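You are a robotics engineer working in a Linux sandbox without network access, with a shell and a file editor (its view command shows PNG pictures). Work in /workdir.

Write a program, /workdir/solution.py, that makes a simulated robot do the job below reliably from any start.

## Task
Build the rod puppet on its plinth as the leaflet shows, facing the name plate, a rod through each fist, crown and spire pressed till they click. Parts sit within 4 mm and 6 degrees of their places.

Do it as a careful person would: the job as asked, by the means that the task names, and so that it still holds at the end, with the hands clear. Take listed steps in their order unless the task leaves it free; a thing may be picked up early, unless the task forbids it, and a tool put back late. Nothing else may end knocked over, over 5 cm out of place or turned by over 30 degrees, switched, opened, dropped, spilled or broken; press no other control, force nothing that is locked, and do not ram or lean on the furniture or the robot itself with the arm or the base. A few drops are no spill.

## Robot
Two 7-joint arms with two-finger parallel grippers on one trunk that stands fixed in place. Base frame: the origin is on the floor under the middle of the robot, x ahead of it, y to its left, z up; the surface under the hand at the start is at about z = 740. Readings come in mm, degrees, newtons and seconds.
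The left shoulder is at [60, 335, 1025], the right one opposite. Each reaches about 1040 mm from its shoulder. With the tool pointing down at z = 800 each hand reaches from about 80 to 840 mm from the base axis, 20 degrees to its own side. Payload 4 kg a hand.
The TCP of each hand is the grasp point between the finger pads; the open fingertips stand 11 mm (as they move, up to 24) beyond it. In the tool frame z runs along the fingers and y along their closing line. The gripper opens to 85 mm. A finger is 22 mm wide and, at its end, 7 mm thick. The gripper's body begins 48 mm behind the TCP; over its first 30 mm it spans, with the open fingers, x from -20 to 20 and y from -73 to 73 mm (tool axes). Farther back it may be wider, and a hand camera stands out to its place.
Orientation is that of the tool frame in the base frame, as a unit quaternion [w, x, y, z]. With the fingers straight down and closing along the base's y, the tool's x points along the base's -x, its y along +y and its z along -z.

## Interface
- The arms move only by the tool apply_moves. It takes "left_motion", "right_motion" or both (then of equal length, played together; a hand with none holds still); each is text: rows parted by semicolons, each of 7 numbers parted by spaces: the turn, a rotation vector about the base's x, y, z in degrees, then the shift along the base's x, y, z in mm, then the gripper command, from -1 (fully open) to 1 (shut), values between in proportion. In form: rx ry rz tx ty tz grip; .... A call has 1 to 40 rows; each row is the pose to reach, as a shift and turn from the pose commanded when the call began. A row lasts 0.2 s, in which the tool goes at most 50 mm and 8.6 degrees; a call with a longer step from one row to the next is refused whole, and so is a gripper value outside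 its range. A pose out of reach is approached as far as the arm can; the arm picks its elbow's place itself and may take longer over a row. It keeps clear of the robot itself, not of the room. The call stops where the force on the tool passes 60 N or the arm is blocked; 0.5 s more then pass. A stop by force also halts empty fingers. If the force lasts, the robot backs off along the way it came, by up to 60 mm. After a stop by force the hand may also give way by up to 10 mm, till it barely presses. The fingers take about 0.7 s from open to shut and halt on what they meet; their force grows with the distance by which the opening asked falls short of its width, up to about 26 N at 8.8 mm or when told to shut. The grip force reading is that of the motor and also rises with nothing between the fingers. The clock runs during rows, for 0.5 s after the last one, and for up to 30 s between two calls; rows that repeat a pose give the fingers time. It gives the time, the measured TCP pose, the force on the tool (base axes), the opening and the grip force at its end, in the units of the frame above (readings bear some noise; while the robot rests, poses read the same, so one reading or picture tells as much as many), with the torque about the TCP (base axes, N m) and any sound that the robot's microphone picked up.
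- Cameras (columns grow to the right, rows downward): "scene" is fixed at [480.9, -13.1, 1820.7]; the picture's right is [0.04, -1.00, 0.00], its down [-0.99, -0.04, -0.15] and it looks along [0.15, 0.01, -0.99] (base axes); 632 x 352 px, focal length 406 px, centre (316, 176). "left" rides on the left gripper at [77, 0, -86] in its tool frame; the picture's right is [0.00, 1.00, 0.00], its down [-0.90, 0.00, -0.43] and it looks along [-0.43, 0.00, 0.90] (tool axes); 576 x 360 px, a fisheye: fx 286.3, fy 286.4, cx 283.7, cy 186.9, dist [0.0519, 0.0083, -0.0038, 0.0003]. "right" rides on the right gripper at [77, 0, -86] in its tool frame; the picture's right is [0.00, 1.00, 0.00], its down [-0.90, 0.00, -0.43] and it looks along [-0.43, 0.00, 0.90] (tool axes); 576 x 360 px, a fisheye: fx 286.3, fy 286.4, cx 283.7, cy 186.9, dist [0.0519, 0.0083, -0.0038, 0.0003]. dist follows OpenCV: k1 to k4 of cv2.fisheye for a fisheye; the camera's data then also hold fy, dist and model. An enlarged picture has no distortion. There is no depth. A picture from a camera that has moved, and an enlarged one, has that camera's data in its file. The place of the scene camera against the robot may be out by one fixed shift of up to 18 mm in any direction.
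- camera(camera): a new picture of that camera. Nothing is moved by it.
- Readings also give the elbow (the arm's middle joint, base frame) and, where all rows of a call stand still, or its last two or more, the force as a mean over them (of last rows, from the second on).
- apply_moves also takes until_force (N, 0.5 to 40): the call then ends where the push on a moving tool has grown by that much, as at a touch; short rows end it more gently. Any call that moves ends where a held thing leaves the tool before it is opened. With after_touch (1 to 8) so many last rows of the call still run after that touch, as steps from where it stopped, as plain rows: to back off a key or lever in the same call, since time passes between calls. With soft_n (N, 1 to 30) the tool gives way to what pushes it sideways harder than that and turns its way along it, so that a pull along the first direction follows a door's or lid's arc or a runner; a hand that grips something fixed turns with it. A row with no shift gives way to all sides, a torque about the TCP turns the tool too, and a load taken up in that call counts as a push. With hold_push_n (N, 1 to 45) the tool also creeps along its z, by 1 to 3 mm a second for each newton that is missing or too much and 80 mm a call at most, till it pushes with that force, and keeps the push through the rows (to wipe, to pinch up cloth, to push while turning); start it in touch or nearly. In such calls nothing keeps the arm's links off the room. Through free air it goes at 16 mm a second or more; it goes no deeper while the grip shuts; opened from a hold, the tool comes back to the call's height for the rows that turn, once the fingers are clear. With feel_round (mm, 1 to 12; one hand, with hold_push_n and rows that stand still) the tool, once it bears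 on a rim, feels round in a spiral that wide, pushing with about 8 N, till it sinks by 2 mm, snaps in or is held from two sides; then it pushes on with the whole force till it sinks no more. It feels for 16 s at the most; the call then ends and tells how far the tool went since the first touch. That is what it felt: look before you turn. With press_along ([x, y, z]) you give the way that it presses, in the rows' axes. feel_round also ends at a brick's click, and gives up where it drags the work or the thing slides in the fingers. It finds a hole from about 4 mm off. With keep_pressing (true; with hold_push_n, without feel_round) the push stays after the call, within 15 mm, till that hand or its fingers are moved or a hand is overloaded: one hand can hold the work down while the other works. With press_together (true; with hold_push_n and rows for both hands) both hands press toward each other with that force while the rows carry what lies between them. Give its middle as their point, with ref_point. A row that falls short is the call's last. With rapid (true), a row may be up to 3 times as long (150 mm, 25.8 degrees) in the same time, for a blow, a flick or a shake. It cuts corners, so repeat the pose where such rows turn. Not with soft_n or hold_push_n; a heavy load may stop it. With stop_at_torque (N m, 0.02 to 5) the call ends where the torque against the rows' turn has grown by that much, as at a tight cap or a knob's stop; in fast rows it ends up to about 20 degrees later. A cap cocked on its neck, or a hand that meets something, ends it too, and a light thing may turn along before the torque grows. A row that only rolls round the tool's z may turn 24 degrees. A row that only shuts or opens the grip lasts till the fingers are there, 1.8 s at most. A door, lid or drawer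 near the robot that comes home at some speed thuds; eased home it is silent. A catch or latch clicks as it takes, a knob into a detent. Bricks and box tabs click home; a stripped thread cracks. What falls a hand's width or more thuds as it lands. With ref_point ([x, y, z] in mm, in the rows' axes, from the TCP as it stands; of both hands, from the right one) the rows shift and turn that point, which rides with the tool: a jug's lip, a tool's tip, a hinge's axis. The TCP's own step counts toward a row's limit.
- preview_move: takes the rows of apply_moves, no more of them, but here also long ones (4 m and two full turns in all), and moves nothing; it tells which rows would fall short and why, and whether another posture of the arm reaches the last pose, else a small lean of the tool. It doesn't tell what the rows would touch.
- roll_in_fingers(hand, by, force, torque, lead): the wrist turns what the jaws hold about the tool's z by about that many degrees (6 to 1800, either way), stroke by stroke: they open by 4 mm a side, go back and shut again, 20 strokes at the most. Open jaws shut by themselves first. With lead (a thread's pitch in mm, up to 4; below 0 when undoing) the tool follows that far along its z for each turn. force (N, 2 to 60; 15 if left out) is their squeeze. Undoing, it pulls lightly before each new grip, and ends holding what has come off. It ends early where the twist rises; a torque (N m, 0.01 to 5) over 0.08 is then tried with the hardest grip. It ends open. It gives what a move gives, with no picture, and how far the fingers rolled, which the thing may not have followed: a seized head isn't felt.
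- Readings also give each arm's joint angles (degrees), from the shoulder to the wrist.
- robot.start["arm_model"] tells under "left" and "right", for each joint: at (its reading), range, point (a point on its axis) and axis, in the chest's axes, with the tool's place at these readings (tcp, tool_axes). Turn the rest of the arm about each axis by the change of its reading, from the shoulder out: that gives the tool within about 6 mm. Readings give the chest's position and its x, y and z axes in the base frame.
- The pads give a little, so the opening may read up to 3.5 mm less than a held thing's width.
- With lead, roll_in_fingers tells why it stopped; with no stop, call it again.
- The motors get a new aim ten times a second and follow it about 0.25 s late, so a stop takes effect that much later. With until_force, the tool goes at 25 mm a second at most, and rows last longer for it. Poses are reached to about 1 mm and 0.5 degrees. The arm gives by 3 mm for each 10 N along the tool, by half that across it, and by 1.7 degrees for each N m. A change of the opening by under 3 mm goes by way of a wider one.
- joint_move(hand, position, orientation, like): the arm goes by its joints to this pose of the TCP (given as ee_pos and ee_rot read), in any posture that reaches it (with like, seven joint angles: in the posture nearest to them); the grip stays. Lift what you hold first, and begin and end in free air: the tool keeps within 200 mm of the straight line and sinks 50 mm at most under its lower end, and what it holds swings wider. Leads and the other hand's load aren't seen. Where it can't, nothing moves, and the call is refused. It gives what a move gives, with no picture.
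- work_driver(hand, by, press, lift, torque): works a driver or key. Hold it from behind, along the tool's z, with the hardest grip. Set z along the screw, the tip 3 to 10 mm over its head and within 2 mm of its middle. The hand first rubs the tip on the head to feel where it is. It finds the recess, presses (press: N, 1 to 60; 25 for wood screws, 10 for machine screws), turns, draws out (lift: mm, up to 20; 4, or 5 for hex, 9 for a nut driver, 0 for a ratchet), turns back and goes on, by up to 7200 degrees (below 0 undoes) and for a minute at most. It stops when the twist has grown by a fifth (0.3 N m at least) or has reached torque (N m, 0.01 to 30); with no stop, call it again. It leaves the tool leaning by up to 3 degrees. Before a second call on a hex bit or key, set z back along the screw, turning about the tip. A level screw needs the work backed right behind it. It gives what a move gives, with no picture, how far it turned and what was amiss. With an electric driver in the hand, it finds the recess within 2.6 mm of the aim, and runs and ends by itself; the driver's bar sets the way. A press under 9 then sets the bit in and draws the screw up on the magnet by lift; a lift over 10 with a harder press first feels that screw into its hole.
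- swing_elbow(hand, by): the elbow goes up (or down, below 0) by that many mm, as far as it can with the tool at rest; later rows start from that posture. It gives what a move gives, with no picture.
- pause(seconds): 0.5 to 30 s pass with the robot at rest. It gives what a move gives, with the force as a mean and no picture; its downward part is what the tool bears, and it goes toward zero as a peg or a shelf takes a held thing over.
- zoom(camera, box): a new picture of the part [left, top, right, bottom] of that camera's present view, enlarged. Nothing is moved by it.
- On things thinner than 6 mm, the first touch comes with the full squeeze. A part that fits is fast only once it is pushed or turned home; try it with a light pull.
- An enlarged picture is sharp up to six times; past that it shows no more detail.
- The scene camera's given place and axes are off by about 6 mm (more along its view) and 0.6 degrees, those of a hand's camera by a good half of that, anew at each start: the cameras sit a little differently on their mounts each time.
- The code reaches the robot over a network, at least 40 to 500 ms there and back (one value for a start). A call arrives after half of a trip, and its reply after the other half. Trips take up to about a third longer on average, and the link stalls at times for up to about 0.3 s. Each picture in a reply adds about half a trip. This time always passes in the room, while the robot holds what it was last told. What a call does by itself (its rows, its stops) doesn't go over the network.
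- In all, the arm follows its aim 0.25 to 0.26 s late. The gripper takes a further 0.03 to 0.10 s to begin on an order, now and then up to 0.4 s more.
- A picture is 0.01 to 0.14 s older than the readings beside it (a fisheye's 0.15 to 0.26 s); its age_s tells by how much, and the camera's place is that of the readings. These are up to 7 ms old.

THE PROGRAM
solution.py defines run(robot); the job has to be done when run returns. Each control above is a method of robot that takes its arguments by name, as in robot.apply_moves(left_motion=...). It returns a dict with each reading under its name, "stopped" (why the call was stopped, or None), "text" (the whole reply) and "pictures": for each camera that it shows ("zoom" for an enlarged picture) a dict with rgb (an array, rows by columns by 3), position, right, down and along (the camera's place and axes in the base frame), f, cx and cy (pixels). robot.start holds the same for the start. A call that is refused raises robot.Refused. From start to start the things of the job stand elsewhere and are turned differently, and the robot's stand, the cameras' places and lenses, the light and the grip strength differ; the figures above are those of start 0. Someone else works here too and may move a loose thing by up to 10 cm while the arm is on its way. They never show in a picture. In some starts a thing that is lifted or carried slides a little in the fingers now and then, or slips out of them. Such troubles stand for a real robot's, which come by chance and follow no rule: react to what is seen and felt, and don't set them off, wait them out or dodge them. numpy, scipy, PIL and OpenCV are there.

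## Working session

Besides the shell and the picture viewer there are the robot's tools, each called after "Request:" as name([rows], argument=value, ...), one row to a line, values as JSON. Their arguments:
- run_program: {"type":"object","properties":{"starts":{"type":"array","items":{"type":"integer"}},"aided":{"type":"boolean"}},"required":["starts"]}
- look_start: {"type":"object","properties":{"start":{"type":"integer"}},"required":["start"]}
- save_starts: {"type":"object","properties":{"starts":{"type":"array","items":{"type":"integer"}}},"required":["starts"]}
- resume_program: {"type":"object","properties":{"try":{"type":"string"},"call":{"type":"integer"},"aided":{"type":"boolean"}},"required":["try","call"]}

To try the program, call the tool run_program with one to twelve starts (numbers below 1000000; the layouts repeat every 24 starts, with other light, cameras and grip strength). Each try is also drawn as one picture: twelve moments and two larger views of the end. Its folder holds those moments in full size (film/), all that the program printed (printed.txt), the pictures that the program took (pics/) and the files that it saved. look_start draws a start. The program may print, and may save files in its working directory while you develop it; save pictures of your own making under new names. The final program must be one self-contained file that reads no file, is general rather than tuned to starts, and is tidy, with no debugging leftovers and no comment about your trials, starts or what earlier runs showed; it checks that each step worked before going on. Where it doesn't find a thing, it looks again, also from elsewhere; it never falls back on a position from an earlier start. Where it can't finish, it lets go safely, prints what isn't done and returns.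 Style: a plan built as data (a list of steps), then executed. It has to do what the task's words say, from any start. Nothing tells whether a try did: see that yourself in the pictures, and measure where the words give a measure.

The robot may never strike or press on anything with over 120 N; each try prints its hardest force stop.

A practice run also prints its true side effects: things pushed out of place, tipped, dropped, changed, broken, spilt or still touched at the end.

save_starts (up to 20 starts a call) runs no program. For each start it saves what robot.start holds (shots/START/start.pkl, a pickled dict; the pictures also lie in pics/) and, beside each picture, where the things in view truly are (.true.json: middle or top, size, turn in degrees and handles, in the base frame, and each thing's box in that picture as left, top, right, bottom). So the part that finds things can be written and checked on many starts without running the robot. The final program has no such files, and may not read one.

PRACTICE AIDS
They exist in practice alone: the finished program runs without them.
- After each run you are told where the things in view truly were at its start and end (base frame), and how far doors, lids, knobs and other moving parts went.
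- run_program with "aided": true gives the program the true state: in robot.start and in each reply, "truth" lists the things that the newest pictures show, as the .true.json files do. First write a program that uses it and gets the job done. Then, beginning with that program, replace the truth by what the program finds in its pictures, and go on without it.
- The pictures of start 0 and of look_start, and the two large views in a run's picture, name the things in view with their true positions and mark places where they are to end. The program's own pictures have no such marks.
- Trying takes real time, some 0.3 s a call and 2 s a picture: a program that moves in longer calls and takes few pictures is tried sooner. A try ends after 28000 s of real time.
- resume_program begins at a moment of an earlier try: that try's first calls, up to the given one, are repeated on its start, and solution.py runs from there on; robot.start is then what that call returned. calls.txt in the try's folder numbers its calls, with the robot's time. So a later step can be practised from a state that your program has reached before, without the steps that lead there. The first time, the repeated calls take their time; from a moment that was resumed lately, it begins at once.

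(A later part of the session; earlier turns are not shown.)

```bash
cd /workdir; cat src/00_head.py src/10_geom.py src/20_shapes.py src/25_models.py
```

```text
"""Builds the rod puppet on its plinth, in the order of the leaflet.

The job is the list PLAN at the end of this file.  Every step finds its part by fitting a model of
it to pictures of the hand cameras, plans a grasp that is clear and in reach at both ends, lines the
part up under the eyes of both hands, feels it home and checks in new pictures that it sits.

Lengths are in mm, angles in degrees, forces in N.  A pose is a 4 x 4 matrix.
"""
import contextlib
import itertools
import math
from dataclasses import dataclass, field
from functools import cached_property, lru_cache

import cv2
import numpy as np
from scipy import ndimage
from scipy.sparse.csgraph import dijkstra
from scipy.spatial import ConvexHull
from scipy.spatial.transform import Rotation


# ---------------------------------------------------------------------------------------- geometry

X, Y, Z = np.eye(3)
norm = np.linalg.norm


def unit(v):
    v = np.asarray(v, float)
    return v / np.sqrt(np.einsum("...i,...i->...", v, v) + 1e-24)[..., None]


def rot(vector):
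    """Rotation matrices of rotation vectors."""
    return Rotation.from_rotvec(vector, degrees=True).as_matrix()


def rotvec(matrix):
    return Rotation.from_matrix(matrix).as_rotvec(degrees=True)


def pose(position=(0, 0, 0), rotation=np.eye(3)):
    position, rotation = np.asarray(position, float), np.asarray(rotation, float)
    T = np.zeros(np.broadcast_shapes(position.shape[:-1], rotation.shape[:-2]) + (4, 4))
    T[..., :3, :3], T[..., :3, 3], T[..., 3, 3] = rotation, position, 1
    return T


def inv(T):
    back = np.swapaxes(T[..., :3, :3], -1, -2)
    return pose(-(back @ T[..., :3, 3:])[..., 0], back)


def place(T, points):
    """Points of a frame in the outer frame; a stack of poses gives a stack of results."""
    points = np.asarray(points, float)
    shift = T[..., :3, 3] if points.ndim == 1 else T[..., None, :3, 3]
    return points @ np.swapaxes(T[..., :3, :3], -1, -2) + shift


def shifted(T, by):
    return pose(T[..., :3, 3] + by, T[..., :3, :3])


def turned(T, vector, about):
    """The pose turned by a rotation vector about a point."""
    R = rot(vector)
    return pose(about - R @ about, R) @ T


def axes_from(z, y):
    """Rotations with this z axis and a y axis as near to y as can be."""
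    z = unit(z)
    x = unit(np.cross(y, z))
    return np.stack([x, np.cross(z, x), z * np.ones_like(x)], -1)


def swing(a, b):
    """The shortest rotation vector that turns direction a into direction b."""
    across = np.cross(a, b)
    if norm(across) < 1e-9:
        across = 1e-9 * np.cross(a, [0.6, 0.48, 0.64])
    return across / norm(across) * math.degrees(math.atan2(norm(across), np.dot(a, b)))


def angle(a, b):
    return np.degrees(np.arccos(np.clip(np.sum(unit(a) * unit(b), -1), -1, 1)))


def heading(azimuth, elevation=0.0):
    a, e = np.radians(azimuth), np.radians(elevation)
    return np.stack(np.broadcast_arrays(np.cos(e) * np.cos(a), np.cos(e) * np.sin(a), np.sin(e)), -1)


def between(A, B, shares):
    """Poses on the straight way from A to B."""
    shares = np.asarray(shares, float)[:, None]
    turn = rot(shares * rotvec(B[:3, :3] @ A[:3, :3].T))
    return pose(A[:3, 3] + shares * (B[:3, 3] - A[:3, 3]), turn @ A[:3, :3])


def gap(A, B):
    """Distance and angle between two poses."""
    return norm(A[:3, 3] - B[:3, 3]), norm(rotvec(A[:3, :3] @ B[:3, :3].T))


# ------------------------------------------------------------------------------- models of the things

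TABLE_Z = 740.0
BLUE, WOOD, RED, GOLD, GREEN, WHITE, BLACK, BROWN, CANE, SEEN = (1 << i for i in range(10))

_angles = np.linspace(0, 2 * np.pi, 48, endpoint=False)
CIRCLE = np.stack([np.cos(_angles), np.sin(_angles)], 1)
SQUARE = np.array([[1, 1], [-1, 1], [-1, -1], [1, -1.0]])


def stack(section, levels, colour, at=np.eye(4)):
    """A solid of scaled copies of a section.  A level is (z, half width[, half depth]); the colour
    is one for all, or one for each band between levels."""
    levels = np.array([(l[0], l[1], l[-1]) for l in levels], float)
    levels = np.vstack([levels[0] * Z[::-1], levels, levels[-1] * Z[::-1]])
    rings = np.zeros((len(levels), len(section), 3))
    rings[..., :2], rings[..., 2] = section * levels[:, None, 1:], levels[:, :1]
    bands = np.broadcast_to(colour, len(levels) - 3)
    return place(at, rings), np.r_[bands[0], bands, bands[-1]]


def lathe(levels, colour, x=0.0, y=0.0):
    return stack(CIRCLE, levels, colour, pose([x, y, 0]))


def block(x, y, half_x, half_y, bottom, top, colour):
    return stack(SQUARE, [(bottom, half_x, half_y), (top, half_x, half_y)], colour, pose([x, y, 0]))


def limb(a, b, radius_a, radius_b, colour):
    """A tapered rod with round ends."""
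    a, b = np.array(a, float), np.array(b, float)
    arc = np.radians([80, 60, 40, 20, 0])
    levels = [(-radius_a * np.sin(t), radius_a * np.cos(t)) for t in arc]
    levels += [(norm(b - a) + radius_b * np.sin(t), radius_b * np.cos(t)) for t in arc[::-1]]
    return stack(CIRCLE[::2], levels, colour, pose(a, rot(swing(Z, unit(b - a)))))


def drum(bottom, top, radius, fillet):
    """Levels of a cylinder with rounded rims."""
    arc = np.radians([0, 30, 60, 90])
    return ([(bottom + fillet * (1 - np.cos(t)), radius - fillet * (1 - np.sin(t))) for t in arc]
            + [(top - fillet * (1 - np.cos(t)), radius - fillet * (1 - np.sin(t))) for t in arc[::-1]])


def tenon(half_x, half_y, length, colour=WOOD):
    return stack(SQUARE, [(-length, half_x - 1, half_y - 1), (2 - length, half_x, half_y), (1, half_x, half_y)], colour)


def hole(section, x, y, z, half_x, half_y=None, facing=1):
    """The rim of a hole in a level face that looks up (1) or down (-1)."""
    rim = np.c_[section * [half_x, half_y or half_x] + [x, y], np.full(len(section), z)]
    return rim, facing * Z


class Shape:
    """A rigid thing's edges, coloured surface and distance field, in its own frame."""

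    def __init__(self, solids, holes=(), cell=1.0):
        self.solids, self.holes, self.cell = solids, holes, cell
        corners = np.vstack([rings.reshape(-1, 3) for rings, _ in solids])
        self.low, self.high = corners.min(0), corners.max(0)
        self.centre = (self.low + self.high) / 2
        self.radius = norm(corners - self.centre, axis=1).max()
        self.round = all(np.ptp(norm(rings[..., :2], axis=-1), axis=1).max() < 1e-6 and rings.shape[1] > 4
                         for rings, _ in solids)
        self.landmarks = np.outer([self.low[2], self.high[2]], Z) if self.round else corners[::len(corners) // 11]

    @staticmethod
    def _faces(rings):
        after = np.roll(rings, -1, 1)
        return np.cross(after[1:] - rings[:-1], rings[1:] - after[:-1]) / 2

    @cached_property
    def edges(self):
        """Short pieces of edge: middle, run, the normals of both faces, whether it shows as a line
        inside the outline, and its colour."""
        found = []

        def add(a, b, n1, n2, colour, painted):
            a, b, n1, n2 = (np.broadcast_to(v, a.shape).reshape(-1, 3) for v in (a, b, n1, n2))
            bend = np.sum(n1 * n2, 1)
            colour, painted = (np.broadcast_to(v, (np.size(v), len(a) // np.size(v))).ravel()
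                               for v in (np.reshape(colour, (-1, 1)), np.reshape(painted, (-1, 1))))
            keep = ((bend < 0.9999) | painted) & (norm(b - a, axis=1) > 1e-3)
            found.append(np.c_[a, b, n1, n2, (bend < 0.72) | painted, colour][keep])

        for rings, colours in self.solids:
            normals = unit(self._faces(rings))
            add(rings[1:-1], np.roll(rings, -1, 1)[1:-1], normals[:-1], normals[1:],
                colours[:-1] | colours[1:], colours[:-1] & colours[1:] == 0)
            add(rings[:-1], rings[1:], np.roll(normals, 1, 1), normals, colours, False)
        for rim, normal in self.holes:
            add(rim, np.roll(rim, -1, 0), normal, normal, 0, True)
        found = np.vstack(found)
        counts = np.ceil(norm(found[:, 3:6] - found[:, :3], axis=1) / self.cell).astype(int)
        share = np.concatenate([(np.arange(n) + 0.5) for n in counts])[:, None]
        found = np.repeat(found, counts, 0)
        run = (found[:, 3:6] - found[:, :3]) / np.repeat(counts, counts)[:, None]
        return (found[:, :3] + share * run, run, found[:, 6:9], found[:, 9:12],
                found[:, 12] > 0, found[:, 13].astype(int))

    @cached_property
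    def _skin(self):
        """Random points, normals and colours, evenly and densely spread over every solid."""
        rng, rows = np.random.default_rng(0), []
        for rings, colours in self.solids:
            faces = self._faces(rings)
            area = norm(faces, axis=-1)
            picks = rng.choice(area.size, int(area.sum() * 9 / self.cell ** 2), p=area.ravel() / area.sum())
            i, j = np.divmod(picks, area.shape[1])
            k = (j + 1) % area.shape[1]
            w0, w1 = (norm(rings[n, k] - rings[n, j], axis=1) for n in (i, i + 1))
            r, s = rng.random((2, len(i)))
            t = (r * (w0 + w1) / (w0 + np.sqrt(w0 ** 2 + r * (w1 ** 2 - w0 ** 2))))[:, None]
            near, far = ((1 - s[:, None]) * rings[n, j] + s[:, None] * rings[n, k] for n in (i, i + 1))
            rows.append(np.c_[(1 - t) * near + t * far, unit(faces[i, j]), colours[i]])
        return rng.permutation(np.vstack(rows))

    @cached_property
    def _field(self):
        origin = self.low - 12 * self.cell
        size = np.ceil((self.high - origin) / self.cell).astype(int) + 13
        points = self._skin[:, :3]
        cells = tuple(np.rint((points - origin) / self.cell).astype(int).T)
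        owner = np.full(size, -1, np.int32)
        owner[cells] = np.arange(len(points))
        nearest = owner[tuple(ndimage.distance_transform_edt(owner < 0, return_distances=False, return_indices=True))]
        grid = origin + self.cell * np.moveaxis(np.indices(size), 0, -1)
        distance = norm(grid - points[nearest], axis=-1)
        distance[owner >= 0] = 0
        inside = ndimage.binary_erosion(ndimage.binary_fill_holes(owner >= 0), np.ones((3, 3, 3)))
        return origin, np.where(inside, -distance - self.cell, distance).astype(np.float32)

    def distance(self, points):
        """Distance of points from the surface; negative inside."""
        origin, values = self._field
        cells = np.clip(np.rint((points - origin) / self.cell), 0, np.array(values.shape) - 1).astype(int)
        near = values[cells[..., 0], cells[..., 1], cells[..., 2]]
        beyond = norm(points - origin - cells * self.cell, axis=-1)
        return np.where(beyond > self.cell, np.hypot(near, beyond) + 0.3 * np.minimum(near, beyond), near)

    @cached_property
    def surface(self):
        """Points, normals and colours of the outer surface, in random order."""
        skin = self._skin[:20000]
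        skin = skin[self.distance(skin[:, :3]) > -0.5]
        return skin[:, :3], skin[:, 3:6], skin[:, 6].astype(int)

    @cached_property
    def cloud(self):
        """Surface points about 4 mm apart."""
        points = self.surface[0]
        return points[np.unique(np.rint(points / (4 * self.cell)), axis=0, return_index=True)[1]]


# The puppet's frame has its origin on the plinth at the centre hole and its back towards +y.  A part's
# origin is where it rests on the part below: the foot of its bore or the root of its tenon.

SHOULDER, ELBOW, FIST = np.array([28, 0, 54.0]), np.array([44, 0, -30.0]), np.array([0, -50, 0.0])
WING_SLOT = np.array([0, 30, 41.0])
TRAY_HEIGHT = 20.0

PLINTH = Shape([block(0, -14, 98, 66, -30, 0, BROWN), block(0, -80, 28, 0.4, -23.5, -6.5, GOLD | CANE | BLACK)],
               [hole(CIRCLE, 0, 0, 0, 5.4), hole(CIRCLE, 72, -50, 0, 3.5), hole(CIRCLE, -72, -50, 0, 3.5)], cell=2)

CENTRE_ROD = Shape([lathe([(0, 3.4), (3, 4.9), (221, 4.9), (224, 3.4)], CANE)])

HAND_ROD = Shape([lathe([(0, 1.8), (3, 3), (181, 3)], CANE),
                  lathe([(179, 4), (181, 6.5), (196, 6.5), (199, 5), (201, 2)], RED)])

SKIRT = Shape([lathe([(0, 33), (2, 34), (93, 21), (95, 20)], WHITE | WOOD | CANE)],
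              [hole(CIRCLE, 0, 0, 95, 5.6), hole(CIRCLE, 0, 0, 0, 5.6, facing=-1)])

BELT = Shape([lathe([(0, 19), (2, 21), (12, 21), (14, 19)], RED)],
             [hole(CIRCLE, 0, 0, 14, 5.6), hole(CIRCLE, 0, 0, 0, 5.6, facing=-1)])

COLLAR = Shape([lathe([(0, 15), (1.5, 17), (8, 17), (11, 12)], GOLD)],
               [hole(CIRCLE, 0, 0, 11, 5.6), hole(CIRCLE, 0, 0, 0, 5.6, facing=-1)])

TORSO = Shape([stack(np.sign(CIRCLE) * abs(CIRCLE) ** 0.85,
                     [(0, 17, 13), (10, 17, 13), (18, 19.5, 13.3), (26, 25, 14.2), (34, 32, 15), (42, 37, 15),
                      (48, 38, 14), (52.5, 37.3, 12.8), (54, 36, 11.8)], [GREEN] * 3 + [GREEN | WHITE | GOLD] * 5),
               lathe([(53, 13), (58, 13), (59.5, 12.3), (60, 11)], GREEN | WHITE),
               block(0, 23.5, 9.5, 13.5, 23, WING_SLOT[2], GREEN)],
              [hole(CIRCLE, 0, 0, 60, 5.6), hole(CIRCLE, 0, 0, 0, 5.6, facing=-1), hole(SQUARE, *WING_SLOT, 6.4, 3.2),
               hole(SQUARE, *SHOULDER, 3.4), hole(SQUARE, *SHOULDER * [-1, 1, 1], 3.4)])

_wing_half = np.array([(12, 0), (25, 6), (36, 19), (43, 36), (45, 49), (43.5, 55), (37, 55), (33, 60), (31, 70),
                       (24, 70), (18, 73), (8, 86)], float)
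_wing_outline = np.vstack([_wing_half, [0, 92], _wing_half[::-1] * [-1, 1]]) - [0, 40]
WING = Shape([stack(_wing_outline, [(-4, 0.97), (-3.6, 0.99), (-2.6, 1), (2.6, 1), (3.6, 0.99), (4, 0.97)],
                    [GOLD] * 4 + [GOLD | RED | GREEN], pose([0, 0, 40], rot(X * 90))),
              tenon(6, 2.8, 14)])

HEAD = Shape([lathe([(0, 9), (1, 10), (16, 10)], WHITE),
              stack(CIRCLE, [(11, 5, 6), (14, 10, 12), (22, 14.5, 16), (32, 17.5, 18.5), (42, 18, 19), (52, 16.5, 17),
                             (57, 14.5, 15), (58, 13, 13.5)], [WHITE | BLACK] * 4 + [BLACK] * 3),
              limb([0, -16, 37], [0, -27, 27], 2.5, 2.5, WHITE),
              limb([17, 1, 36], [17, 1, 27], 2.5, 2.5, BLACK | GOLD),
              limb([-17, 1, 36], [-17, 1, 27], 2.5, 2.5, BLACK | GOLD),
              lathe([(57, 4.5), (64, 4.5), (66, 3.2)], WOOD)],
             [hole(CIRCLE, 0, 0, 0, 5.6, facing=-1)])

CROWN = Shape([lathe([(0, 21), (7, 21), (8.5, 19), (14, 19.5), (20, 18), (26, 13), (30, 5)], [GOLD | RED] * 4 + [GOLD] * 2),
               lathe([(29, 3.5), (37, 3.5), (39, 2.3)], WOOD)])

SPIRE = Shape([lathe([(0, 9), (9, 9), (12, 6), (17, 7.3), (23, 3.5), (25, 4.4), (32, 1.1)], RED)])

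UPPER_ARM = Shape([limb([0, 0, 4.5], [17, 0, 3], 7.8, 7.5, GREEN),
                         limb([17, 0, 3], [21, 0, -11], 7.5, 6.7, GREEN),
                         stack(CIRCLE, drum(-3, 3, 7.8, 1), GOLD, pose([22.2, 0, -14])),
                         limb([22.5, 0, -17], [28, 0, -38], 6.3, 6, WHITE),
                         limb([28, 0, -38], [38, 0, -38], 6, 5.7, WHITE),
                         lathe(drum(ELBOW[2] - 16, ELBOW[2], 8.5, 2), WHITE, x=ELBOW[0]),
                         tenon(3, 3, 14)],
                        [hole(SQUARE, *ELBOW, 3.4), hole(SQUARE, *ELBOW - 16 * Z, 3.4, facing=-1)])

FOREARM = Shape([lathe(drum(0, 13, 8, 2), WHITE),
                       limb([0, -2, 6.5], [0, -38, 6.5], 6.4, 5, WHITE),
                       stack(CIRCLE, drum(33, 38.5, 6.4, 1), GOLD, pose([0, 0, 6.5], rot(X * 90))),
                       lathe(drum(1.5, 11.5, 9, 3), WHITE, y=FIST[1]),
                       limb([-4, -60, 7], [4, -60, 7], 3, 3, WHITE),
                       tenon(3, 3, 14)],
                      [hole(CIRCLE, *FIST + 11.5 * Z, 5.2)])

BODY_TRAY = Shape([block(0, 0, 115, 70, 0, TRAY_HEIGHT, WOOD),
                   lathe([(19, 13), (62, 13), (62, 5.6), (TRAY_HEIGHT, 5.6)], WOOD, 85, 42)], cell=2)

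LIMB_TRAY = Shape([block(0, 0, 115, 85, 0, TRAY_HEIGHT, WOOD),
                   *(lathe([(19, 10), (59, 10), (59, 3.6), (TRAY_HEIGHT, 3.6)], WOOD, x, 62) for x in (-85, -20)),
                   *(stack(SQUARE, [(19, 7), (top, 7), (top, 3.5), (top - 15, 3.5)], WOOD, pose([x, y, 0]))
                     for x, y, top in ((-85, 0, 37.5), (-25, 0, 37.5), (38, 45, 72), (38, -35, 72)))], cell=1.5)

LEAFLET = Shape([stack(np.array([(0, 0), (210, 0), (150, 263), (0, 6.0)]), [(-210, 1), (210, 1)], WHITE,
                       pose(rotation=np.stack([Y, Z, X], 1)))], cell=5)

# The places for the parts on their trays.
HOMES = {CENTRE_ROD: (BODY_TRAY, [(85, 42, 20)]), TORSO: (BODY_TRAY, [(-61, -37, 20)]),
         WING: (BODY_TRAY, [(-65, 42, 20)]), HEAD: (BODY_TRAY, [(44, -38, 20)]),
         HAND_ROD: (LIMB_TRAY, [(-85, 62, 20), (-20, 62, 20)]),
         FOREARM: (LIMB_TRAY, [(-85, 0, 37.5), (-25, 0, 37.5)]),
         UPPER_ARM: (LIMB_TRAY, [(38, 45, 72), (38, -35, 72)])}
```

```bash
cd /workdir; cat src/30_kin.py src/40_vision.py
```

```text
# -------------------------------------------------------------------------------------- kinematics

UPPER_LINK, LOWER_LINK, WRIST_TO_TCP = 420.8, 314.4, 309.6
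SWIVELS = np.arange(-60, 101, 10.0)


def _spin(axis, degrees):
    """Rotations about the y (1) or z (2) axis."""
    c, s = np.cos(np.radians(degrees)), np.sin(np.radians(degrees))
    i, j = (axis + 1) % 3, (axis + 2) % 3
    R = np.zeros(np.shape(degrees) + (3, 3))
    R[..., axis, axis], R[..., i, i], R[..., j, j], R[..., j, i], R[..., i, j] = 1, c, c, s, -s
    return R


def _zyz(R):
    return np.degrees(np.stack([np.arctan2(R[..., 1, 2], R[..., 0, 2]),
                                np.arccos(np.clip(R[..., 2, 2], -1, 1)),
                                np.arctan2(R[..., 2, 1], -R[..., 2, 0])], -1))


def wrap(degrees):
    return (degrees + 180) % 360 - 180


class Chain:
    """An arm as ball shoulder, hinged elbow and ball wrist: near enough to plan postures with."""

    def __init__(self, model, chest):
        points, axes = np.array(model["point"]), np.array(model["axis"])
        self.shoulder = np.array([*points[0, :2], 0.0]) + chest
        self.outward = np.sign(points[0, 1])
        self.limits = np.array(model["range"])
        along = {0: Z, 2: points[3] - points[1], 4: points[5] - points[3], 6: points[6] - points[5]}
        self.signs = np.array([np.sign(axes[i] @ along[i]) if i in along else 1 for i in range(7)])
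        self.flange = np.eye(3)
        bare = self.forward(np.array(model["at"]))[0][:3, :3]
        self.flange = rot(Z * round(rotvec(bare.T @ np.array(model["tool_axes"]).T)[2] / 90) * 90)

    def forward(self, q):
        """Tool pose, elbow and wrist at these joint angles."""
        a = q * self.signs
        R = _spin(2, a[..., 0]) @ _spin(1, a[..., 1]) @ _spin(2, a[..., 2])
        elbow = self.shoulder + UPPER_LINK * R[..., 2]
        R = R @ _spin(1, a[..., 3])
        wrist = elbow + LOWER_LINK * R[..., 2]
        R = R @ _spin(2, a[..., 4]) @ _spin(1, a[..., 5]) @ _spin(2, a[..., 6]) @ self.flange
        return pose(wrist + WRIST_TO_TCP * R[..., 2], R), elbow, wrist

    def postures(self, T):
        """Joint angles [..., posture, 7] for every elbow swivel and either bend of the wrist."""
        T = T[..., None, :, :]
        span = T[..., :3, 3] - WRIST_TO_TCP * T[..., :3, 2] - self.shoulder
        d = np.clip(norm(span, axis=-1, keepdims=True), 150, UPPER_LINK + LOWER_LINK - 0.01)
        along = unit(span)
        up = unit(Z - along * along[..., 2:])
        side = np.cross(up, along) * self.outward
        foot = (UPPER_LINK ** 2 - LOWER_LINK ** 2 + d ** 2) / (2 * d)
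        swivel = np.radians(SWIVELS)[:, None]
        elbow = foot * along + np.sqrt(UPPER_LINK ** 2 - foot ** 2) * (np.cos(swivel) * up + np.sin(swivel) * side)
        fore = d * along - elbow
        hinge = np.cross(elbow, fore)
        wrist = _zyz(np.swapaxes(axes_from(fore, hinge), -1, -2) @ T[..., :3, :3] @ self.flange.T)
        q = np.concatenate([_zyz(axes_from(elbow, hinge)), angle(elbow, fore)[..., None], wrist], -1)
        flipped = q * [1, 1, 1, 1, 1, -1, 1] + [0, 0, 0, 0, 180, 0, 180]
        return wrap(np.concatenate([q, flipped], -2) * self.signs)

    def strain(self, q):
        """0 for an easy posture, growing towards joint limits and singular postures; inf past them."""
        room = np.minimum(q - self.limits[:, 0], self.limits[:, 1] - q)
        cost = np.sum(np.clip(1 - room / [25, 20, 25, 30, 30, 20, 30], 0, None) ** 2, -1) * 3
        cost += 4 * np.clip(1 - abs(q[..., 5]) / 40, 0, None) ** 2 + 3 * np.clip(1 - q[..., 1] / 25, 0, None) ** 2
        cost += 2 * (q[..., 4] / 150) ** 4
        return np.where(room.min(-1) < 5, np.inf, cost)


# ------------------------------------------------------------------------------------------ vision

@dataclass(eq=False)
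class Body:
    """A thing in the room; its pose is None while it isn't known."""
    name: str
    shape: Shape
    pose: np.ndarray = None

    @property
    def centre(self):
        return place(self.pose, self.shape.centre)

    def distance(self, points):
        return self.shape.distance((points - self.pose[:3, 3]) @ self.pose[:3, :3])


def camera_pose(picture):
    R = np.stack([picture["right"], picture["down"], picture["along"]], 1)
    return pose(picture["position"], Rotation.from_matrix(R).as_matrix())


def to_pixels(lens, eye, points):
    """Pixel indices of points in a camera with this lens at this pose."""
    T = inv(eye).astype(points.dtype)
    x, y, z = T[:3, :3] @ points.reshape(-1, 3).T + T[:3, 3:]
    if lens.get("model") == "fisheye":
        r = np.sqrt(x * x + y * y + 1e-12)
        t = np.arctan2(r, z)
        k1, k2, k3, k4 = map(float, lens["dist"])
        s = np.minimum(t, 1.5) ** 2
        scale = t * (1 + s * (k1 + s * (k2 + s * (k3 + s * k4)))) / r
    else:
        scale = 1 / np.maximum(z, 1e-3)
    return np.stack([lens["cx"] - 0.5 + lens["f"] * x * scale,
                     lens["cy"] - 0.5 + lens.get("fy", lens["f"]) * y * scale], -1).reshape(*points.shape[:-1], 2)


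# Each colour as a line from its lit to its shaded look: log red/green, log green/blue and log
# brightness, all against those of the table top.
PALETTE = [(BLUE, (0, 0, 0.2), (0.03, 0.03, -0.7)), (WOOD, (0.26, 0.37, 0.55), (0.33, 0.5, -0.4)),
           (RED, (0.55, 0.11, 0.35), (1.0, 0.16, -0.2)), (RED, (0.9, 0.12, -0.9), (1.35, 0.25, -0.3)),
           (GOLD, (0.31, 0.62, 0.45), (0.42, 1.3, 0)), (GOLD, (0.38, 0.8, -0.4), (0.5, 1.3, -0.5)),
           (GREEN, (-0.08, 0.22, -0.1), (-0.28, 0.4, -0.6)), (GREEN, (-0.18, 0.35, -0.8), (0.12, 0.56, -0.9)),
           (WHITE, (0.16, 0.17, 0.75), (0.27, 0.35, -0.15)), (BLACK, (0.17, 0.12, -0.45), (0.22, 0.2, -1.4)),
           (BROWN, (0.48, 0.3, 0), (0.64, 0.6, -0.4)), (BROWN, (0.55, 0.35, -0.7), (0.7, 0.55, -1.1)),
           (CANE, (0.28, 0.48, 0.4), (0.37, 0.7, -0.5))]


def tone(rgb):
    r, g, b = np.moveaxis(np.log(np.asarray(rgb, np.float32) + 8), -1, 0)
    return np.stack([r - g, g - b, (r + g + b) / 3], -1)


def colour_table(table_tone):
    """For every rgb // 4, the colours that it may be under the light that gives the table this tone."""
    scale = np.array([0.05, 0.07, 0.3], np.float32)
    tones = (tone(np.indices((64,) * 3).reshape(3, -1).T * 4 + 1.5) - table_tone.astype(np.float32)) / scale
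    misses = []
    for _, lit, shaded in PALETTE:
        start, run = np.float32(lit) / scale, np.float32(np.subtract(shaded, lit)) / scale
        misses.append(norm(tones - start - np.clip((tones - start) @ run / (run @ run), 0, 1)[:, None] * run, axis=1))
    likely = np.array(misses) < np.minimum(np.min(misses, 0) + 0.7, 5)
    bits = np.array([colour for colour, _, _ in PALETTE], np.uint16)[:, None]
    return (np.bitwise_or.reduce(likely * bits) | np.uint16(SEEN)).reshape(64, 64, 64)


class View:
    """A picture with its camera and the spheres of the robot that stood in its way."""

    def __init__(self, picture, camera, screens):
        self.lens, self.rgb, self.camera = picture, picture["rgb"], camera
        self.size = np.array(self.rgb.shape[1::-1])
        self.given = camera_pose(picture)
        self.pose = self.given @ camera.correction
        corner = angle(self.ray([-0.5, -0.5]), self.ray(self.size / 2)) + 8
        rays = screens[:, :3] - self.eye
        spans = np.degrees(np.arcsin(np.minimum(screens[:, 3] / norm(rays, axis=1), 1)))
        self.screens = screens[angle(rays, self.ray(self.size / 2)) < corner + spans]

    @property
    def eye(self):
        return self.pose[:3, 3]

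    def ray(self, pixel):
        """The rough direction in which a pixel looks."""
        offset = (np.asarray(pixel) - [self.lens["cx"], self.lens["cy"]]) / self.lens["f"]
        depth = norm(offset) / np.tan(norm(offset) + 1e-9) if self.lens.get("model") == "fisheye" else 1
        return self.pose[:3, :3] @ unit([*offset, depth + 1e-9])

    def project(self, points):
        return to_pixels(self.lens, self.pose, points)

    def holds(self, pixels, border=0):
        inside = (pixels >= border) & (pixels <= self.size - 1 - border)
        return inside[..., 0] & inside[..., 1]

    def table_tones(self):
        spots = np.stack(np.meshgrid(np.arange(520, 880, 12), np.arange(-520, 450, 12), TABLE_Z), -1).reshape(-1, 3)
        pixels = np.rint(self.project(spots)).astype(int)
        columns, rows = pixels[self.holds(pixels)].T
        return tone(self.rgb[rows, columns])

    @cached_property
    def colours(self):
        """The colours that each pixel may be; 0 where the robot covers it."""
        r, g, b = np.moveaxis(cv2.GaussianBlur(self.rgb, (0, 0), 0.7) // 4, -1, 0)
        colours = self.camera.colour_table[r, g, b]
        for x, y, z, radius in self.screens:
            ray = np.array([x, y, z]) - self.eye
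            if angle(ray, self.pose[:3, 2]) + math.degrees(radius / norm(ray)) < 80:
                rim = self.project(np.array([x, y, z]) + 1.1 * radius * CIRCLE[::4] @ axes_from(ray, [0.6, 0.48, 0.64]).T[:2])
                cv2.fillConvexPoly(colours, np.rint(rim).astype(np.int32), 0)
        return colours

    def colours_without(self, bodies):
        """The pixels' colours, but 0 where one of these bodies accounts for them.  Wood only loses
        its colour, as other things may lie on it."""
        covered = np.zeros(self.colours.shape, np.uint16)
        for body in bodies:
            for rings, bands in body.shape.solids:
                corners, own = place(body.pose, rings.reshape(-1, 3)), int(np.bitwise_or.reduce(bands))
                if angle(corners - self.eye, self.pose[:3, 2]).max() < 80:
                    hull = cv2.convexHull(np.rint(self.project(corners)).astype(np.int32))
                    x, y, width, height = cv2.boundingRect(hull)
                    patch = covered[max(y - 3, 0):max(y + height + 3, 0), max(x - 3, 0):max(x + width + 3, 0)]
                    if patch.size:
                        solid, hull = np.zeros_like(patch), hull - [max(x - 3, 0), max(y - 3, 0)]
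                        patch |= cv2.polylines(cv2.fillConvexPoly(solid, hull, own), [hull], True, own, 4)
        wooden = covered & (WOOD | BROWN)
        return (self.colours & ~wooden) * (self.colours & (covered ^ wooden) == 0)


def sample(image, pixels):
    """The image's values at the nearest pixels; 0 outside."""
    flat = np.clip(pixels, -9, 2000).astype(np.float32).reshape(-1, pixels.shape[-2], 2)
    return np.concatenate([cv2.remap(image, flat[i:i + 30000], None, cv2.INTER_NEAREST)
                           for i in range(0, len(flat), 30000)]).reshape(pixels.shape[:-1])


def hidden(points, eye, bodies, screens, graze=0.1):
    """Which of the points a body or a sphere (x, y, z, radius) hides from the eye."""
    rays, length = unit(eye - points), norm(eye - points, axis=1)
    covered = np.zeros(len(points), bool)
    if len(screens):
        centres = screens[:, :3] - eye
        along = -rays @ centres.T
        covered = np.any((np.sum(centres ** 2, 1) - along ** 2 < screens[:, 3] ** 2)
                         & (along > 0) & (along < length[:, None] + 0.5 * screens[:, 3]), 1)
    for body in bodies:
        centre, reach = body.centre - eye, body.shape.radius + graze
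        along = length + rays @ centre
        live = np.flatnonzero(~covered & (along > -reach) & (centre @ centre - (rays @ centre) ** 2 < reach ** 2))
        gone = np.maximum(along[live] - reach, 0)
        while len(live):
            free = body.distance(points[live] + gone[:, None] * rays[live])
            hit = free < graze
            covered[live[hit]] = True
            gone = gone + np.maximum(free, 0.7 * body.shape.cell)
            on = ~hit & (gone < np.minimum(along[live] + reach, length[live]))
            live, gone = live[on], gone[on]
    return covered


def outline(body, view, bodies, count=350):
    """Points on the edges of a body that show in a view, their outward normals across the line of
    sight, their colours, and the length of edge that each stands for."""
    middle, run, n1, n2, line, colour = body.shape.edges
    sight = unit(place(inv(body.pose), view.eye) - middle)
    a, b = np.einsum("ij,ij->i", n1, sight), np.einsum("ij,ij->i", n2, sight)
    rim = a * b < 0
    pick = np.flatnonzero(rim | line & (np.minimum(a, b) > 0.02))
    pick = pick[view.holds(view.project(place(body.pose, middle[pick])), 4)]
    if len(pick) < 5:
        return (), (), (), 0
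    length = np.cumsum(norm(np.cross(run[pick], sight[pick]), axis=1))
    pick = pick[np.unique(np.searchsorted(length, (np.arange(count) + 0.5) * length[-1] / count))]
    outward = unit(n1[pick] + n2[pick])
    across = unit(np.cross(run[pick], sight[pick]))
    across *= np.where(np.sum(across * outward, 1) < 0, -1, 1)[:, None]
    off = np.where(rim[pick, None], across, outward + 0.5 * sight[pick]) * 1.5 * body.shape.cell
    seen = pick[keep := ~hidden(place(body.pose, middle[pick] + off), view.eye, bodies, view.screens)]
    return (place(body.pose, middle[seen]), across[keep] @ body.pose[:3, :3].T,
            np.where(rim[seen], colour[seen], 0), length[-1] / len(pick))


GAMMA = 1.8
LIGHT = (np.arange(256, dtype=np.float32) / 255) ** GAMMA


def smooth(rows, width):
    return cv2.GaussianBlur(rows, (2 * math.ceil(2.5 * width) + 1, 1), width, borderType=cv2.BORDER_REPLICATE)


class Probe:
    """The edge strengths of a picture along short lines across a body's outline."""
    SAMPLES = 81

    def __init__(self, body, view, bodies, reach):
        self.points, self.normals, colours, self.piece = outline(body, view, bodies)
        if not len(self.points):
            return
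        self.pixels = view.project(self.points)
        self.across = view.project(self.points + self.normals) - self.pixels
        run = unit(view.project(self.points + np.cross(self.normals, unit(view.eye - self.points))) - self.pixels)
        pixel = 1 / np.median(norm(self.across, axis=1))
        self.blur = max(0.15, 0.8 * pixel)
        self.offsets = np.linspace(-1, 1, self.SAMPLES) * (max(reach, 4 * self.blur) + 3 * self.blur)
        self.step = self.offsets[1] - self.offsets[0]
        lines = self.pixels[:, None] + self.offsets[:, None] * self.across[:, None]
        light = sum(LIGHT[cv2.remap(view.rgb, (lines + k * run[:, None]).astype(np.float32), None, cv2.INTER_LINEAR,
                                    borderMode=cv2.BORDER_REPLICATE)] for k in (-2.2, -0.7, 0.7, 2.2)) / 4
        width = max(1.2 * pixel / self.step, 0.8)
        slope = np.gradient(smooth(light, width), axis=1) * 2.5 * math.hypot(width, 0.9 * pixel / self.step)
        r, g, b = np.moveaxis(slope / (GAMMA * (smooth(light, 4 * width) + 0.05)), -1, 0)
        self.slope = np.sqrt(((r + g + b) / 3) ** 2 + 0.45 * ((r - g) ** 2 + (g - b) ** 2 + (b - r) ** 2))
        self.strength = self.slope / (self.slope + 0.12)
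        own = (sample(view.colours, lines) & colours[:, None] > 0).astype(np.float32)
        span = max(1, round(1.5 * self.blur / self.step))
        own = np.pad(ndimage.uniform_filter1d(own, 2 * span + 1, axis=1), ((0, 0), (2 * span, 2 * span)), "edge")
        within, without = own[:, :self.SAMPLES], own[:, -self.SAMPLES:]
        self.fitting = np.where(colours[:, None] > 0, 0.25 + 0.75 * within * (1 - 0.5 * without), 0.7)

    def levers(self, about):
        """How far each point moves along its normal for a shift (mm) and a turn (degrees)."""
        return np.c_[self.normals, np.radians(np.cross(self.points - about, self.normals))]

    def peaks(self, width):
        """For each line the offset and strength of the likeliest edge."""
        s = self.slope
        is_peak = (s[:, 1:-1] >= s[:, :-2]) & (s[:, 1:-1] > s[:, 2:])
        merit = is_peak * (self.strength * self.fitting)[:, 1:-1] / (1 + (self.offsets[1:-1] / width) ** 2)
        rows, k = np.arange(len(s)), merit.argmax(1) + 1
        a, b, c = s[rows, k - 1], s[rows, k], s[rows, k + 1]
        offset = self.offsets[k] + self.step * np.clip((a - c) / (2 * np.minimum(a - 2 * b + c, -1e-9)), -1, 1)
        trust = np.clip((b - 0.025) / 0.1, 0, 1) * np.minimum(1.6 * self.fitting[rows, k], 1)
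        return offset, trust * is_peak[rows, k - 1]


@dataclass
class Fit:
    """How well a fitted body matches the pictures: the share of its outline that lies on edges, the
    length of outline in sight, and the information on its shift and turn about its centre."""
    match: float
    length: float
    information: np.ndarray

    def doubt(self, body, point):
        """The standard deviation of a point of the body along its worst direction."""
        arm = np.radians(np.cross(np.eye(3), point - body.centre)).T
        J = np.c_[np.eye(3), arm]
        return math.sqrt(np.linalg.eigvalsh(J @ np.linalg.solve(self.information, J.T))[-1])


def nudged(T, change, about):
    return shifted(turned(T, change[3:], about), change[:3])


def spread(shift, turn, axes=np.eye(3)):
    """A square root of the covariance of a shift and a turn whose deviations lie along these axes."""
    root = np.zeros((6, 6))
    root[:3, :3], root[3:, 3:] = axes * shift, axes * turn
    return root


def _coarse(body, views, bodies, root, rng):
    """Moves the body within its spread to where its outline gathers the most edge."""
    reach = float(np.clip(2.5 * (norm(root[:3], 2) + 0.012 * body.shape.radius * norm(root[3:], 2)), 2, 12))
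    probes = [p for p in (Probe(body, v, bodies, reach) for v in views) if len(p.points)]
    if not probes:
        return
    levers = np.vstack([p.levers(body.centre) / p.step for p in probes]) @ root
    strength = np.vstack([p.strength * p.fitting for p in probes])
    strength -= strength.mean(1, keepdims=True)
    strength[:, [0, -1]] = 0
    rows = np.arange(len(levers))[::max(1, len(levers) // 300)]
    tries = rng.normal(size=(1500, 6)) * rng.uniform(0.1, 1.2, (1500, 1))
    for blur, jitter in ((4, 0.35), (3, 0.2), (2, 0.1), (1, 0.05), (0.7, 0)):
        columns = np.clip(tries @ levers[rows].T + Probe.SAMPLES / 2, 0, Probe.SAMPLES - 1).astype(int)
        soft = smooth(ndimage.maximum_filter1d(strength[rows], int(blur + 1), axis=1), blur)
        score = soft[np.arange(len(rows)), columns].mean(1) - 0.002 * np.sum(tries ** 2, 1)
        best = tries[np.argsort(-score)[:25]]
        tries = np.vstack([best, np.repeat(best, 30, 0) + jitter * rng.normal(size=(750, 6))])
    body.pose = nudged(body.pose, root @ best[0], body.centre)


def fit(spreads, views, others=()):
    """Fits the poses of bodies, each within its spread, to the edges in the views.  Every view may
    turn a little by itself, so that bodies seen together are placed truly against each other."""
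    bodies = list(spreads)
    everything = bodies + [b for b in others if b not in spreads]
    rng = np.random.default_rng(0)
    start = {b: (b.pose, b.centre) for b in bodies}
    for body, share in itertools.product(bodies, (1, 0.35)):
        _coarse(body, views, everything, spreads[body] * share, rng)
    n = 6 * len(bodies)
    slack = np.zeros((len(views), 3))
    given = [v.pose for v in views]
    for width in (1.0, 0.6, 0.4, 0.3):
        H, g = np.zeros((n + slack.size,) * 2), np.zeros(n + slack.size)
        H[n:, n:], g[n:] = np.eye(slack.size) / 0.07 ** 2, -slack.ravel() / 0.07 ** 2
        tally = {b: np.zeros(2) for b in bodies}
        for i, body in enumerate(bodies):
            own = slice(6 * i, 6 * i + 6)
            prior = np.linalg.inv(spreads[body] @ spreads[body].T)
            drift = np.r_[body.centre - start[body][1], rotvec(body.pose[:3, :3] @ start[body][0][:3, :3].T)]
            H[own, own] += prior
            g[own] -= prior @ drift
            for k, view in enumerate(views):
                probe = Probe(body, view, everything, 3 * width)
                if not len(probe.points):
                    continue
                tolerance = max(width, 1.5 * probe.blur)
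                offset, trust = probe.peaks(tolerance)
                J = np.zeros((len(offset), len(g)))
                J[:, own] = probe.levers(body.centre)
                J[:, n + 3 * k:n + 3 * k + 3] = -probe.levers(view.pose[:3, 3])[:, 3:]
                weight = trust / (1 + (offset / tolerance) ** 2) ** 2 * probe.piece / 6 / probe.blur ** 2
                H += J.T @ (J * weight[:, None])
                g += J.T @ (offset * weight)
                tally[body] += probe.piece * np.array([np.sum(trust * (abs(offset) < 0.3 + 1.5 * probe.blur)), len(trust)])
        change = np.linalg.solve(H, g)
        for i, body in enumerate(bodies):
            body.pose = nudged(body.pose, change[6 * i:6 * i + 6], body.centre)
        slack += change[n:].reshape(-1, 3)
        for view, T, turn in zip(views, given, slack):
            view.pose = turned(T, turn, T[:3, 3])
    for view, T in zip(views, given):
        view.pose = T
    return {b: Fit(tally[b][0] / max(tally[b][1], 1e-9), tally[b][1], H[6 * i:6 * i + 6, 6 * i:6 * i + 6])
            for i, b in enumerate(bodies)}


def calibrate(body, sightings):
    """Sets the cameras' corrections and the pose of a level body so that they agree best with
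    sightings, each a view and the pose and fit that the body had in that view alone."""
    cameras = list(dict.fromkeys(view.camera for view, _, _ in sightings))
    sigmas = np.r_[100, 100, 1.5, 0.1, 0.1, 30, np.tile(np.repeat([4, 0.5], 3), len(cameras))]
    prior = np.r_[0, 0, TABLE_Z - body.shape.low[2] - body.pose[2, 3], swing(body.pose[:3, 2], Z), np.concatenate(
        [np.r_[-c.correction[:3, 3], -rotvec(c.correction[:3, :3])] for c in cameras])]
    rows = []
    for view, seen, found in sightings:
        J, R, sight = np.zeros((6, len(sigmas))), view.pose[:3, :3], body.centre - view.eye
        arm, k = np.radians(np.cross(np.eye(3), sight)).T, 6 + 6 * cameras.index(view.camera)
        J[:, :6], J[:, k:k + 6] = np.eye(6), -np.block([[R, arm @ R], [0 * R, R]])
        miss = np.r_[place(seen, body.shape.centre) - body.centre, rotvec(seen[:3, :3] @ body.pose[:3, :3].T)]
        bias = spread(norm(sight) * np.array([5e-4, 5e-4, 3e-3]), [0.4, 0.4, 0.06], axes_from(sight, R[:, 1]))
        rows.append((J, miss, np.linalg.inv(np.linalg.inv(found.information) + bias @ bias.T)))
    change, trust = None, np.ones(len(rows))
    for _ in range(6):
        H = np.diag(sigmas ** -2.0) + sum(t * J.T @ W @ J for t, (J, _, W) in zip(trust, rows))
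        change = np.linalg.solve(H, prior / sigmas ** 2 + sum(t * J.T @ W @ miss for t, (J, miss, W) in zip(trust, rows)))
        trust = np.array([1 / (1 + (J @ change - miss) @ W @ (J @ change - miss) / 12) for J, miss, W in rows])
    body.pose = nudged(body.pose, change[:6], body.centre)
    for camera, own in zip(cameras, change[6:].reshape(-1, 6)):
        camera.correction = camera.correction @ pose(own[:3], rot(own[3:]))
```

```bash
cd /workdir; cat src/45_search.py src/50_room.py
```

```text
# ------------------------------------------------------------------------------------ finding things

UPRIGHT, ANY_WAY = np.array([1, 1, 0.05, 0.02, 0.02, 1]), np.ones(6)
DIRECTIONS = heading(137.508 * np.arange(80), np.degrees(np.arcsin(np.linspace(-0.99, 0.99, 80))))
SPOTS = np.stack(np.meshgrid(np.arange(300, 1100, 6.0), np.arange(-800, 700, 6.0), 0), -1)[:, :, 0]


@lru_cache(maxsize=None)
def aspects(shape):
    """Points on a shape and, in turns, points just off it; their colours; and how much each counts from
    each direction: the former where they show, the latter where they lie beside the outline."""
    points, normals, colours = (v[:300] for v in shape.surface)
    body, far = Body("", shape, np.eye(4)), 20 * shape.radius
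    halo = points + unit(normals + unit(points - shape.centre)) * (4 + 0.05 * shape.radius)
    weight = np.mean(colours[:, None] == colours, 1) ** -0.4 * np.where(colours == WOOD, 0.3, 1)
    weights = np.zeros((len(points), 2, len(DIRECTIONS)), np.float32)
    for k, direction in enumerate(DIRECTIONS):
        lifted = points + 1.5 * shape.cell * normals
        shows = (normals @ direction > 0.25) & ~hidden(lifted, far * direction, [body], ())
        beside = ~hidden(halo - 2 * shape.radius * direction, far * direction, [body], (), 2.5)
        weights[:, :, k] = np.c_[shows, beside] * weight[:, None] / weight.mean()
    return np.stack([points, halo], 1).reshape(-1, 3), np.repeat(colours, 2), weights.reshape(-1, len(DIRECTIONS))


def showing(views, body, most=None):
    """The views that show a body, the sharpest first."""
    def sharpness(view):
        pixels = view.project(place(body.pose, body.shape.surface[0][:40]))
        seen = np.mean(sample(view.colours, pixels) > 0)
        return seen * (seen > 0.3) * view.lens["f"] / norm(body.centre - view.eye)

    return [view for view in sorted(views, key=sharpness, reverse=True)[:most] if sharpness(view) > 0]


class Evidence:
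    """The colours in some views, less those that the known bodies account for."""

    def __init__(self, views, known, table=None):
        self.views, self.known, self.table = views, known, table
        self.maps = [view.colours_without(known) for view in views]

    def _shown(self, points):
        """For each view: the sets of points that lie near its frame, and the colours there."""
        for view, image in zip(self.views, self.maps):
            rows = np.flatnonzero(view.holds(view.project(points[:, 0]), -view.size[0] / 4))
            if len(rows):
                yield view, rows, sample(image, view.project(points[rows]))

    def votes(self, points, colour):
        """From -1 to 1, how far the views agree that the points have this colour."""
        total, count = np.zeros((2, len(points)))
        for _, rows, shown in self._shown(points[:, None]):
            total[rows] += 2 * (shown[:, 0] & colour > 0) - 1.0 * (shown[:, 0] > 0)
            count[rows] += shown[:, 0] > 0
        return total / (count + 0.7)

    def agreement(self, shape, poses, count=120):
        """From -1 to 1, how far the views show the shape's colours at these poses, and not round them."""
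        points, colours, weights = (v[:2 * count] for v in aspects(shape))
        sums = np.zeros((4, len(poses)))
        for view, rows, shown in self._shown(place(poses, points).astype(np.float32)):
            sight = place(inv(poses[rows]), view.eye) - shape.centre
            counted = weights.T[(sight @ DIRECTIONS.T).argmax(1)] * (shown > 0)
            own = counted * (shown & colours > 0)
            sums[:, rows] += [own[:, ::2].sum(1), counted[:, ::2].sum(1), own[:, 1::2].sum(1), counted[:, 1::2].sum(1)]
        return (2 * sums[0] - sums[1]) / (sums[1] + 0.15 * count) - 0.8 * (sums[2] + 0.5) / (sums[3] + 2)

    def table_sides(self):
        """The lines that bound the table top, as outward normals and offsets."""
        blue = self.votes(SPOTS.reshape(-1, 3) + Z * TABLE_Z, BLUE).reshape(SPOTS.shape[:2]) > 0.5
        patches = ndimage.label(ndimage.binary_opening(blue, np.ones((4, 4))))[0]
        sizes = np.bincount(patches.ravel(), blue.ravel() & (patches.ravel() > 0))
        return ConvexHull(SPOTS[sizes[patches] > 0.15 * sizes.max(), :2]).equations

    def overhang(self, points):
        return np.max(points[..., :2] @ self.table[:, :2].T + self.table[:, 2], -1)

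    def misfit(self, shape, poses):
        """A measure of how far the poses lie off the table, or within it or a known body."""
        points = place(poses, shape.surface[0][:30])
        depth = np.maximum(TABLE_Z - points[..., 2], -clearance(points[..., None, :], self.known, 0.0, False))
        return np.clip(depth / 3 - 1, 0, 2).mean(1) + np.clip(self.overhang(points.mean(1)) / 50, 0, None)

    def guesses(self, shape, upright):
        """Poses on the table that put the shape's most telling colour where the pictures show it."""
        rng = np.random.default_rng(0)
        spots, floors = SPOTS[self.overhang(SPOTS) < 10], [TABLE_Z] + [TABLE_Z + TRAY_HEIGHT] * (shape.cell == 1)
        points, normals, colours = shape.surface
        colour = min((c for c in np.unique(colours) if np.mean(colours == c) > 0.06),
                     key=lambda c: [bool(c & common) for common in (WOOD, WHITE, CANE, BROWN, BLACK, GOLD, RED)])
        marks = (points - 2 * normals)[colours == colour][:500]
        if upright:
            turns = rot(Z * rng.uniform(0, 360, (1500, 1)))
        else:
            hull = ConvexHull(shape.cloud)
            faces = hull.points[hull.simplices]
            area = norm(np.cross(faces[:, 1] - faces[:, 0], faces[:, 2] - faces[:, 0]), axis=1)
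            resting = np.array([swing(n, -Z) for n in hull.equations[rng.choice(len(area), 300, p=area / area.sum()), :3]])
            turns = np.concatenate([rot(Z * rng.uniform(0, 360, (3000, 1))) @ rot(np.tile(resting, (10, 1))),
                                    Rotation.random(3000, rng).as_matrix()])
        rises = np.percentile(marks[:, 2] - shape.low[2], [30, 85]) if upright else [6, 15, 30]
        anchors = np.vstack([spots + Z * (floor + rise) for floor in floors for rise in rises])
        anchors = anchors[clearance(anchors[:, None], self.known, 0.0, False) > -2]
        votes = self.votes(anchors, colour)
        anchors, votes = anchors[votes >= 0.6 * max(votes.max(), 0)], votes[votes >= 0.6 * max(votes.max(), 0)]
        if not len(anchors):
            return np.zeros((0, 4, 4))
        cell, crowd = np.unique(anchors[:, :2] // 40, axis=0, return_inverse=True, return_counts=True)[1:]
        chance = (votes + 0.01) ** 2 / np.sqrt(crowd[cell.ravel()])
        anchors = anchors[rng.choice(len(anchors), len(turns), p=chance / chance.sum())]
        poses = pose(anchors - np.einsum("nij,nj->ni", turns, marks[rng.integers(len(marks), size=len(turns))]), turns)
        if upright:
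            levels = np.array(floors) - shape.low[2]
            poses[:, 2, 3] = levels[abs(poses[:, 2, 3:] - levels).argmin(1)]
        return poses

    def climb(self, shape, poses, freedom, reach=1.0):
        """The few distinct poses, bred from these, that agree best with the colours."""
        rng = np.random.default_rng(0)
        scale = reach * freedom * np.repeat([3 + 0.1 * shape.radius, 14], 3)
        for count, keep, jitter in ((25, 50, 1), (45, 30, 0.7), (70, 16, 0.45), (100, 8, 0.25), (160, 3, 0)):
            order = np.argsort(self.misfit(shape, poses) - self.agreement(shape, poses, count))[:600]
            marks, best = place(poses[order], shape.landmarks), []
            while len(order) and len(best) < keep:
                best.append(order[0])
                far = norm(marks - marks[0], axis=-1).mean(1) > 2 + 0.15 * shape.radius
                order, marks = order[far], marks[far]
            poses = parents = poses[best]
            if jitter:
                poses = np.repeat(parents, 400 // keep, 0)
                change = rng.normal(size=(len(poses), 6)) * scale * jitter * rng.uniform(0.3, 1, (len(poses), 1))
                centres, turn = place(poses, shape.centre), rot(change[:, 3:])
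                moves = pose(centres + change[:, :3] - np.einsum("nij,nj->ni", turn, centres), turn)
                poses = np.concatenate([parents, moves @ poses])
        return poses

    def weigh(self, body, poses, root):
        """Fits a copy of the body from each of the poses; gives the best one's quality and pose."""
        trial, outcomes = Body(body.name, body.shape), [(0, -0.25, None)]
        for trial.pose in poses:
            views = showing(self.views, trial, 5)
            if views and self.agreement(body.shape, trial.pose[None])[0] > max(o[1] for o in outcomes) - 0.15:
                match = fit({trial: root}, views, self.known)[trial].match
                colour = self.agreement(body.shape, trial.pose[None], 300)[0]
                outcomes.append(((match + colour / 2) / 1.5, colour, trial.pose))
        return max(outcomes, key=lambda o: o[0])[::2]

# ------------------------------------------------------------------------------- room and clearance

WALL_POINT, WALL_NORMAL = np.array([400, -600, 0.0]), heading(81)
TRUNK = np.array([(0, 0, z, 150) for z in (750, 870, 990)] + [(-60, 0, z, 110) for z in (1110, 1230, 1350)]
                 + [(60, y, z, 60) for y in (-335, 335) for z in (780, 860, 940)], float)


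class Trouble(Exception):
    """Something didn't go as planned."""


class NoWay(Trouble):
    """A hand can't get to where it should."""


def finger_end(opening):
    """How far the fingertips stand beyond the TCP."""
    return min(24, math.sqrt(57.15 ** 2 - (opening / 2 - 5) ** 2) - 32)


@lru_cache(maxsize=None)
def gripper(opening):
    """Spheres (x, y, z, radius) that fill a hand in its tool frame."""
    w, e = opening / 2, finger_end(opening)
    knuckle = np.array([55 + opening / 12, -64 - opening / 3.7])
    finger = [(x, w + 3.2, e - z, 3.2) for x in (-8, -2.7, 2.7, 8) for z in (3.2, 9, 15, 21, 27, 34)]
    finger += [(x, w + y, e - 1, 1) for x in (-10, 10) for y in (1, 6)]
    finger += [(x, w + 8, e - z, 4.8) for x in (-3, 3) for z in (9, 16, 23, 30, 36)]
    finger += [(x, w + 16, e - 44, 8) for x in (-6, 6)]
    for t in (0, 0.3, 0.6):
        finger += [(x, w + 6 + t * (6.7 - w), e - 43 - t * (33 + e), 6.5) for x in (-13, 0, 13)]
    for t in (0, 0.33, 0.66, 1):
        finger += [(x, *(1 - t) * np.array([w + 26, e - 48]) + t * knuckle, 9) for x in (-7, 7)]
    finger += [(x, 11, -60, 11) for x in (-6, 6)] + [(0, 22, -82, 20), (0, 42, -82, 14), (58, 27, -151, 25)]
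    body = [(0, 0, -115, 41), (0, 0, -145, 44), (0, 0, -180, 47), (0, 0, -220, 47), (0, 0, -260, 48), (0, 0, -305, 56),
            (-40, 0, -92, 18), (-40, 0, -113, 18), (82, 0, -100, 20), (62, 0, -113, 13), (44, 0, -122, 13),
            (58, 0, -151, 25)]
    return np.vstack([finger, np.array(finger) * [1, -1, 1, 1], body])


def moved(T, spheres):
    centres = place(T, spheres[:, :3])
    return np.concatenate([centres, np.broadcast_to(spheres[:, 3:], centres.shape[:-1] + (1,))], -1)


def apart(spheres, others):
    """The least distance between each set of spheres and one other set."""
    sets = spheres.reshape(-1, *spheres.shape[-2:])
    least = np.empty(len(sets))
    for i, own in enumerate(sets):
        squares = np.sum(own[:, :3] ** 2, 1)[:, None] + np.sum(others[:, :3] ** 2, 1) - 2 * own[:, :3] @ others[:, :3].T
        least[i] = (np.sqrt(np.maximum(squares, 0)) - own[:, 3:] - others[:, 3]).min()
    return least.reshape(spheres.shape[:-2])


def bounds_clearance(points):
    return np.minimum(points[..., 2] - TABLE_Z, (points - WALL_POINT) @ WALL_NORMAL)


def clearance(spheres, bodies, enough=40.0, bounded=True):
    """The least distance of each set of spheres or points from the bodies, the table and the wall."""
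    points, radii = spheres[..., :3].reshape(-1, 3), spheres[..., 3:].sum(-1).ravel()
    free = np.minimum(bounds_clearance(points) - radii, enough) if bounded else np.full(len(points), enough)
    squares = np.sum(points ** 2, 1)
    for body in bodies:
        centre = body.centre
        near = squares - 2 * points @ centre + centre @ centre < (body.shape.radius + radii + enough) ** 2
        if near.any():
            free[near] = np.minimum(free[near], body.distance(points[near]) - radii[near])
    return free.reshape(spheres.shape[:-1]).min(-1)
```

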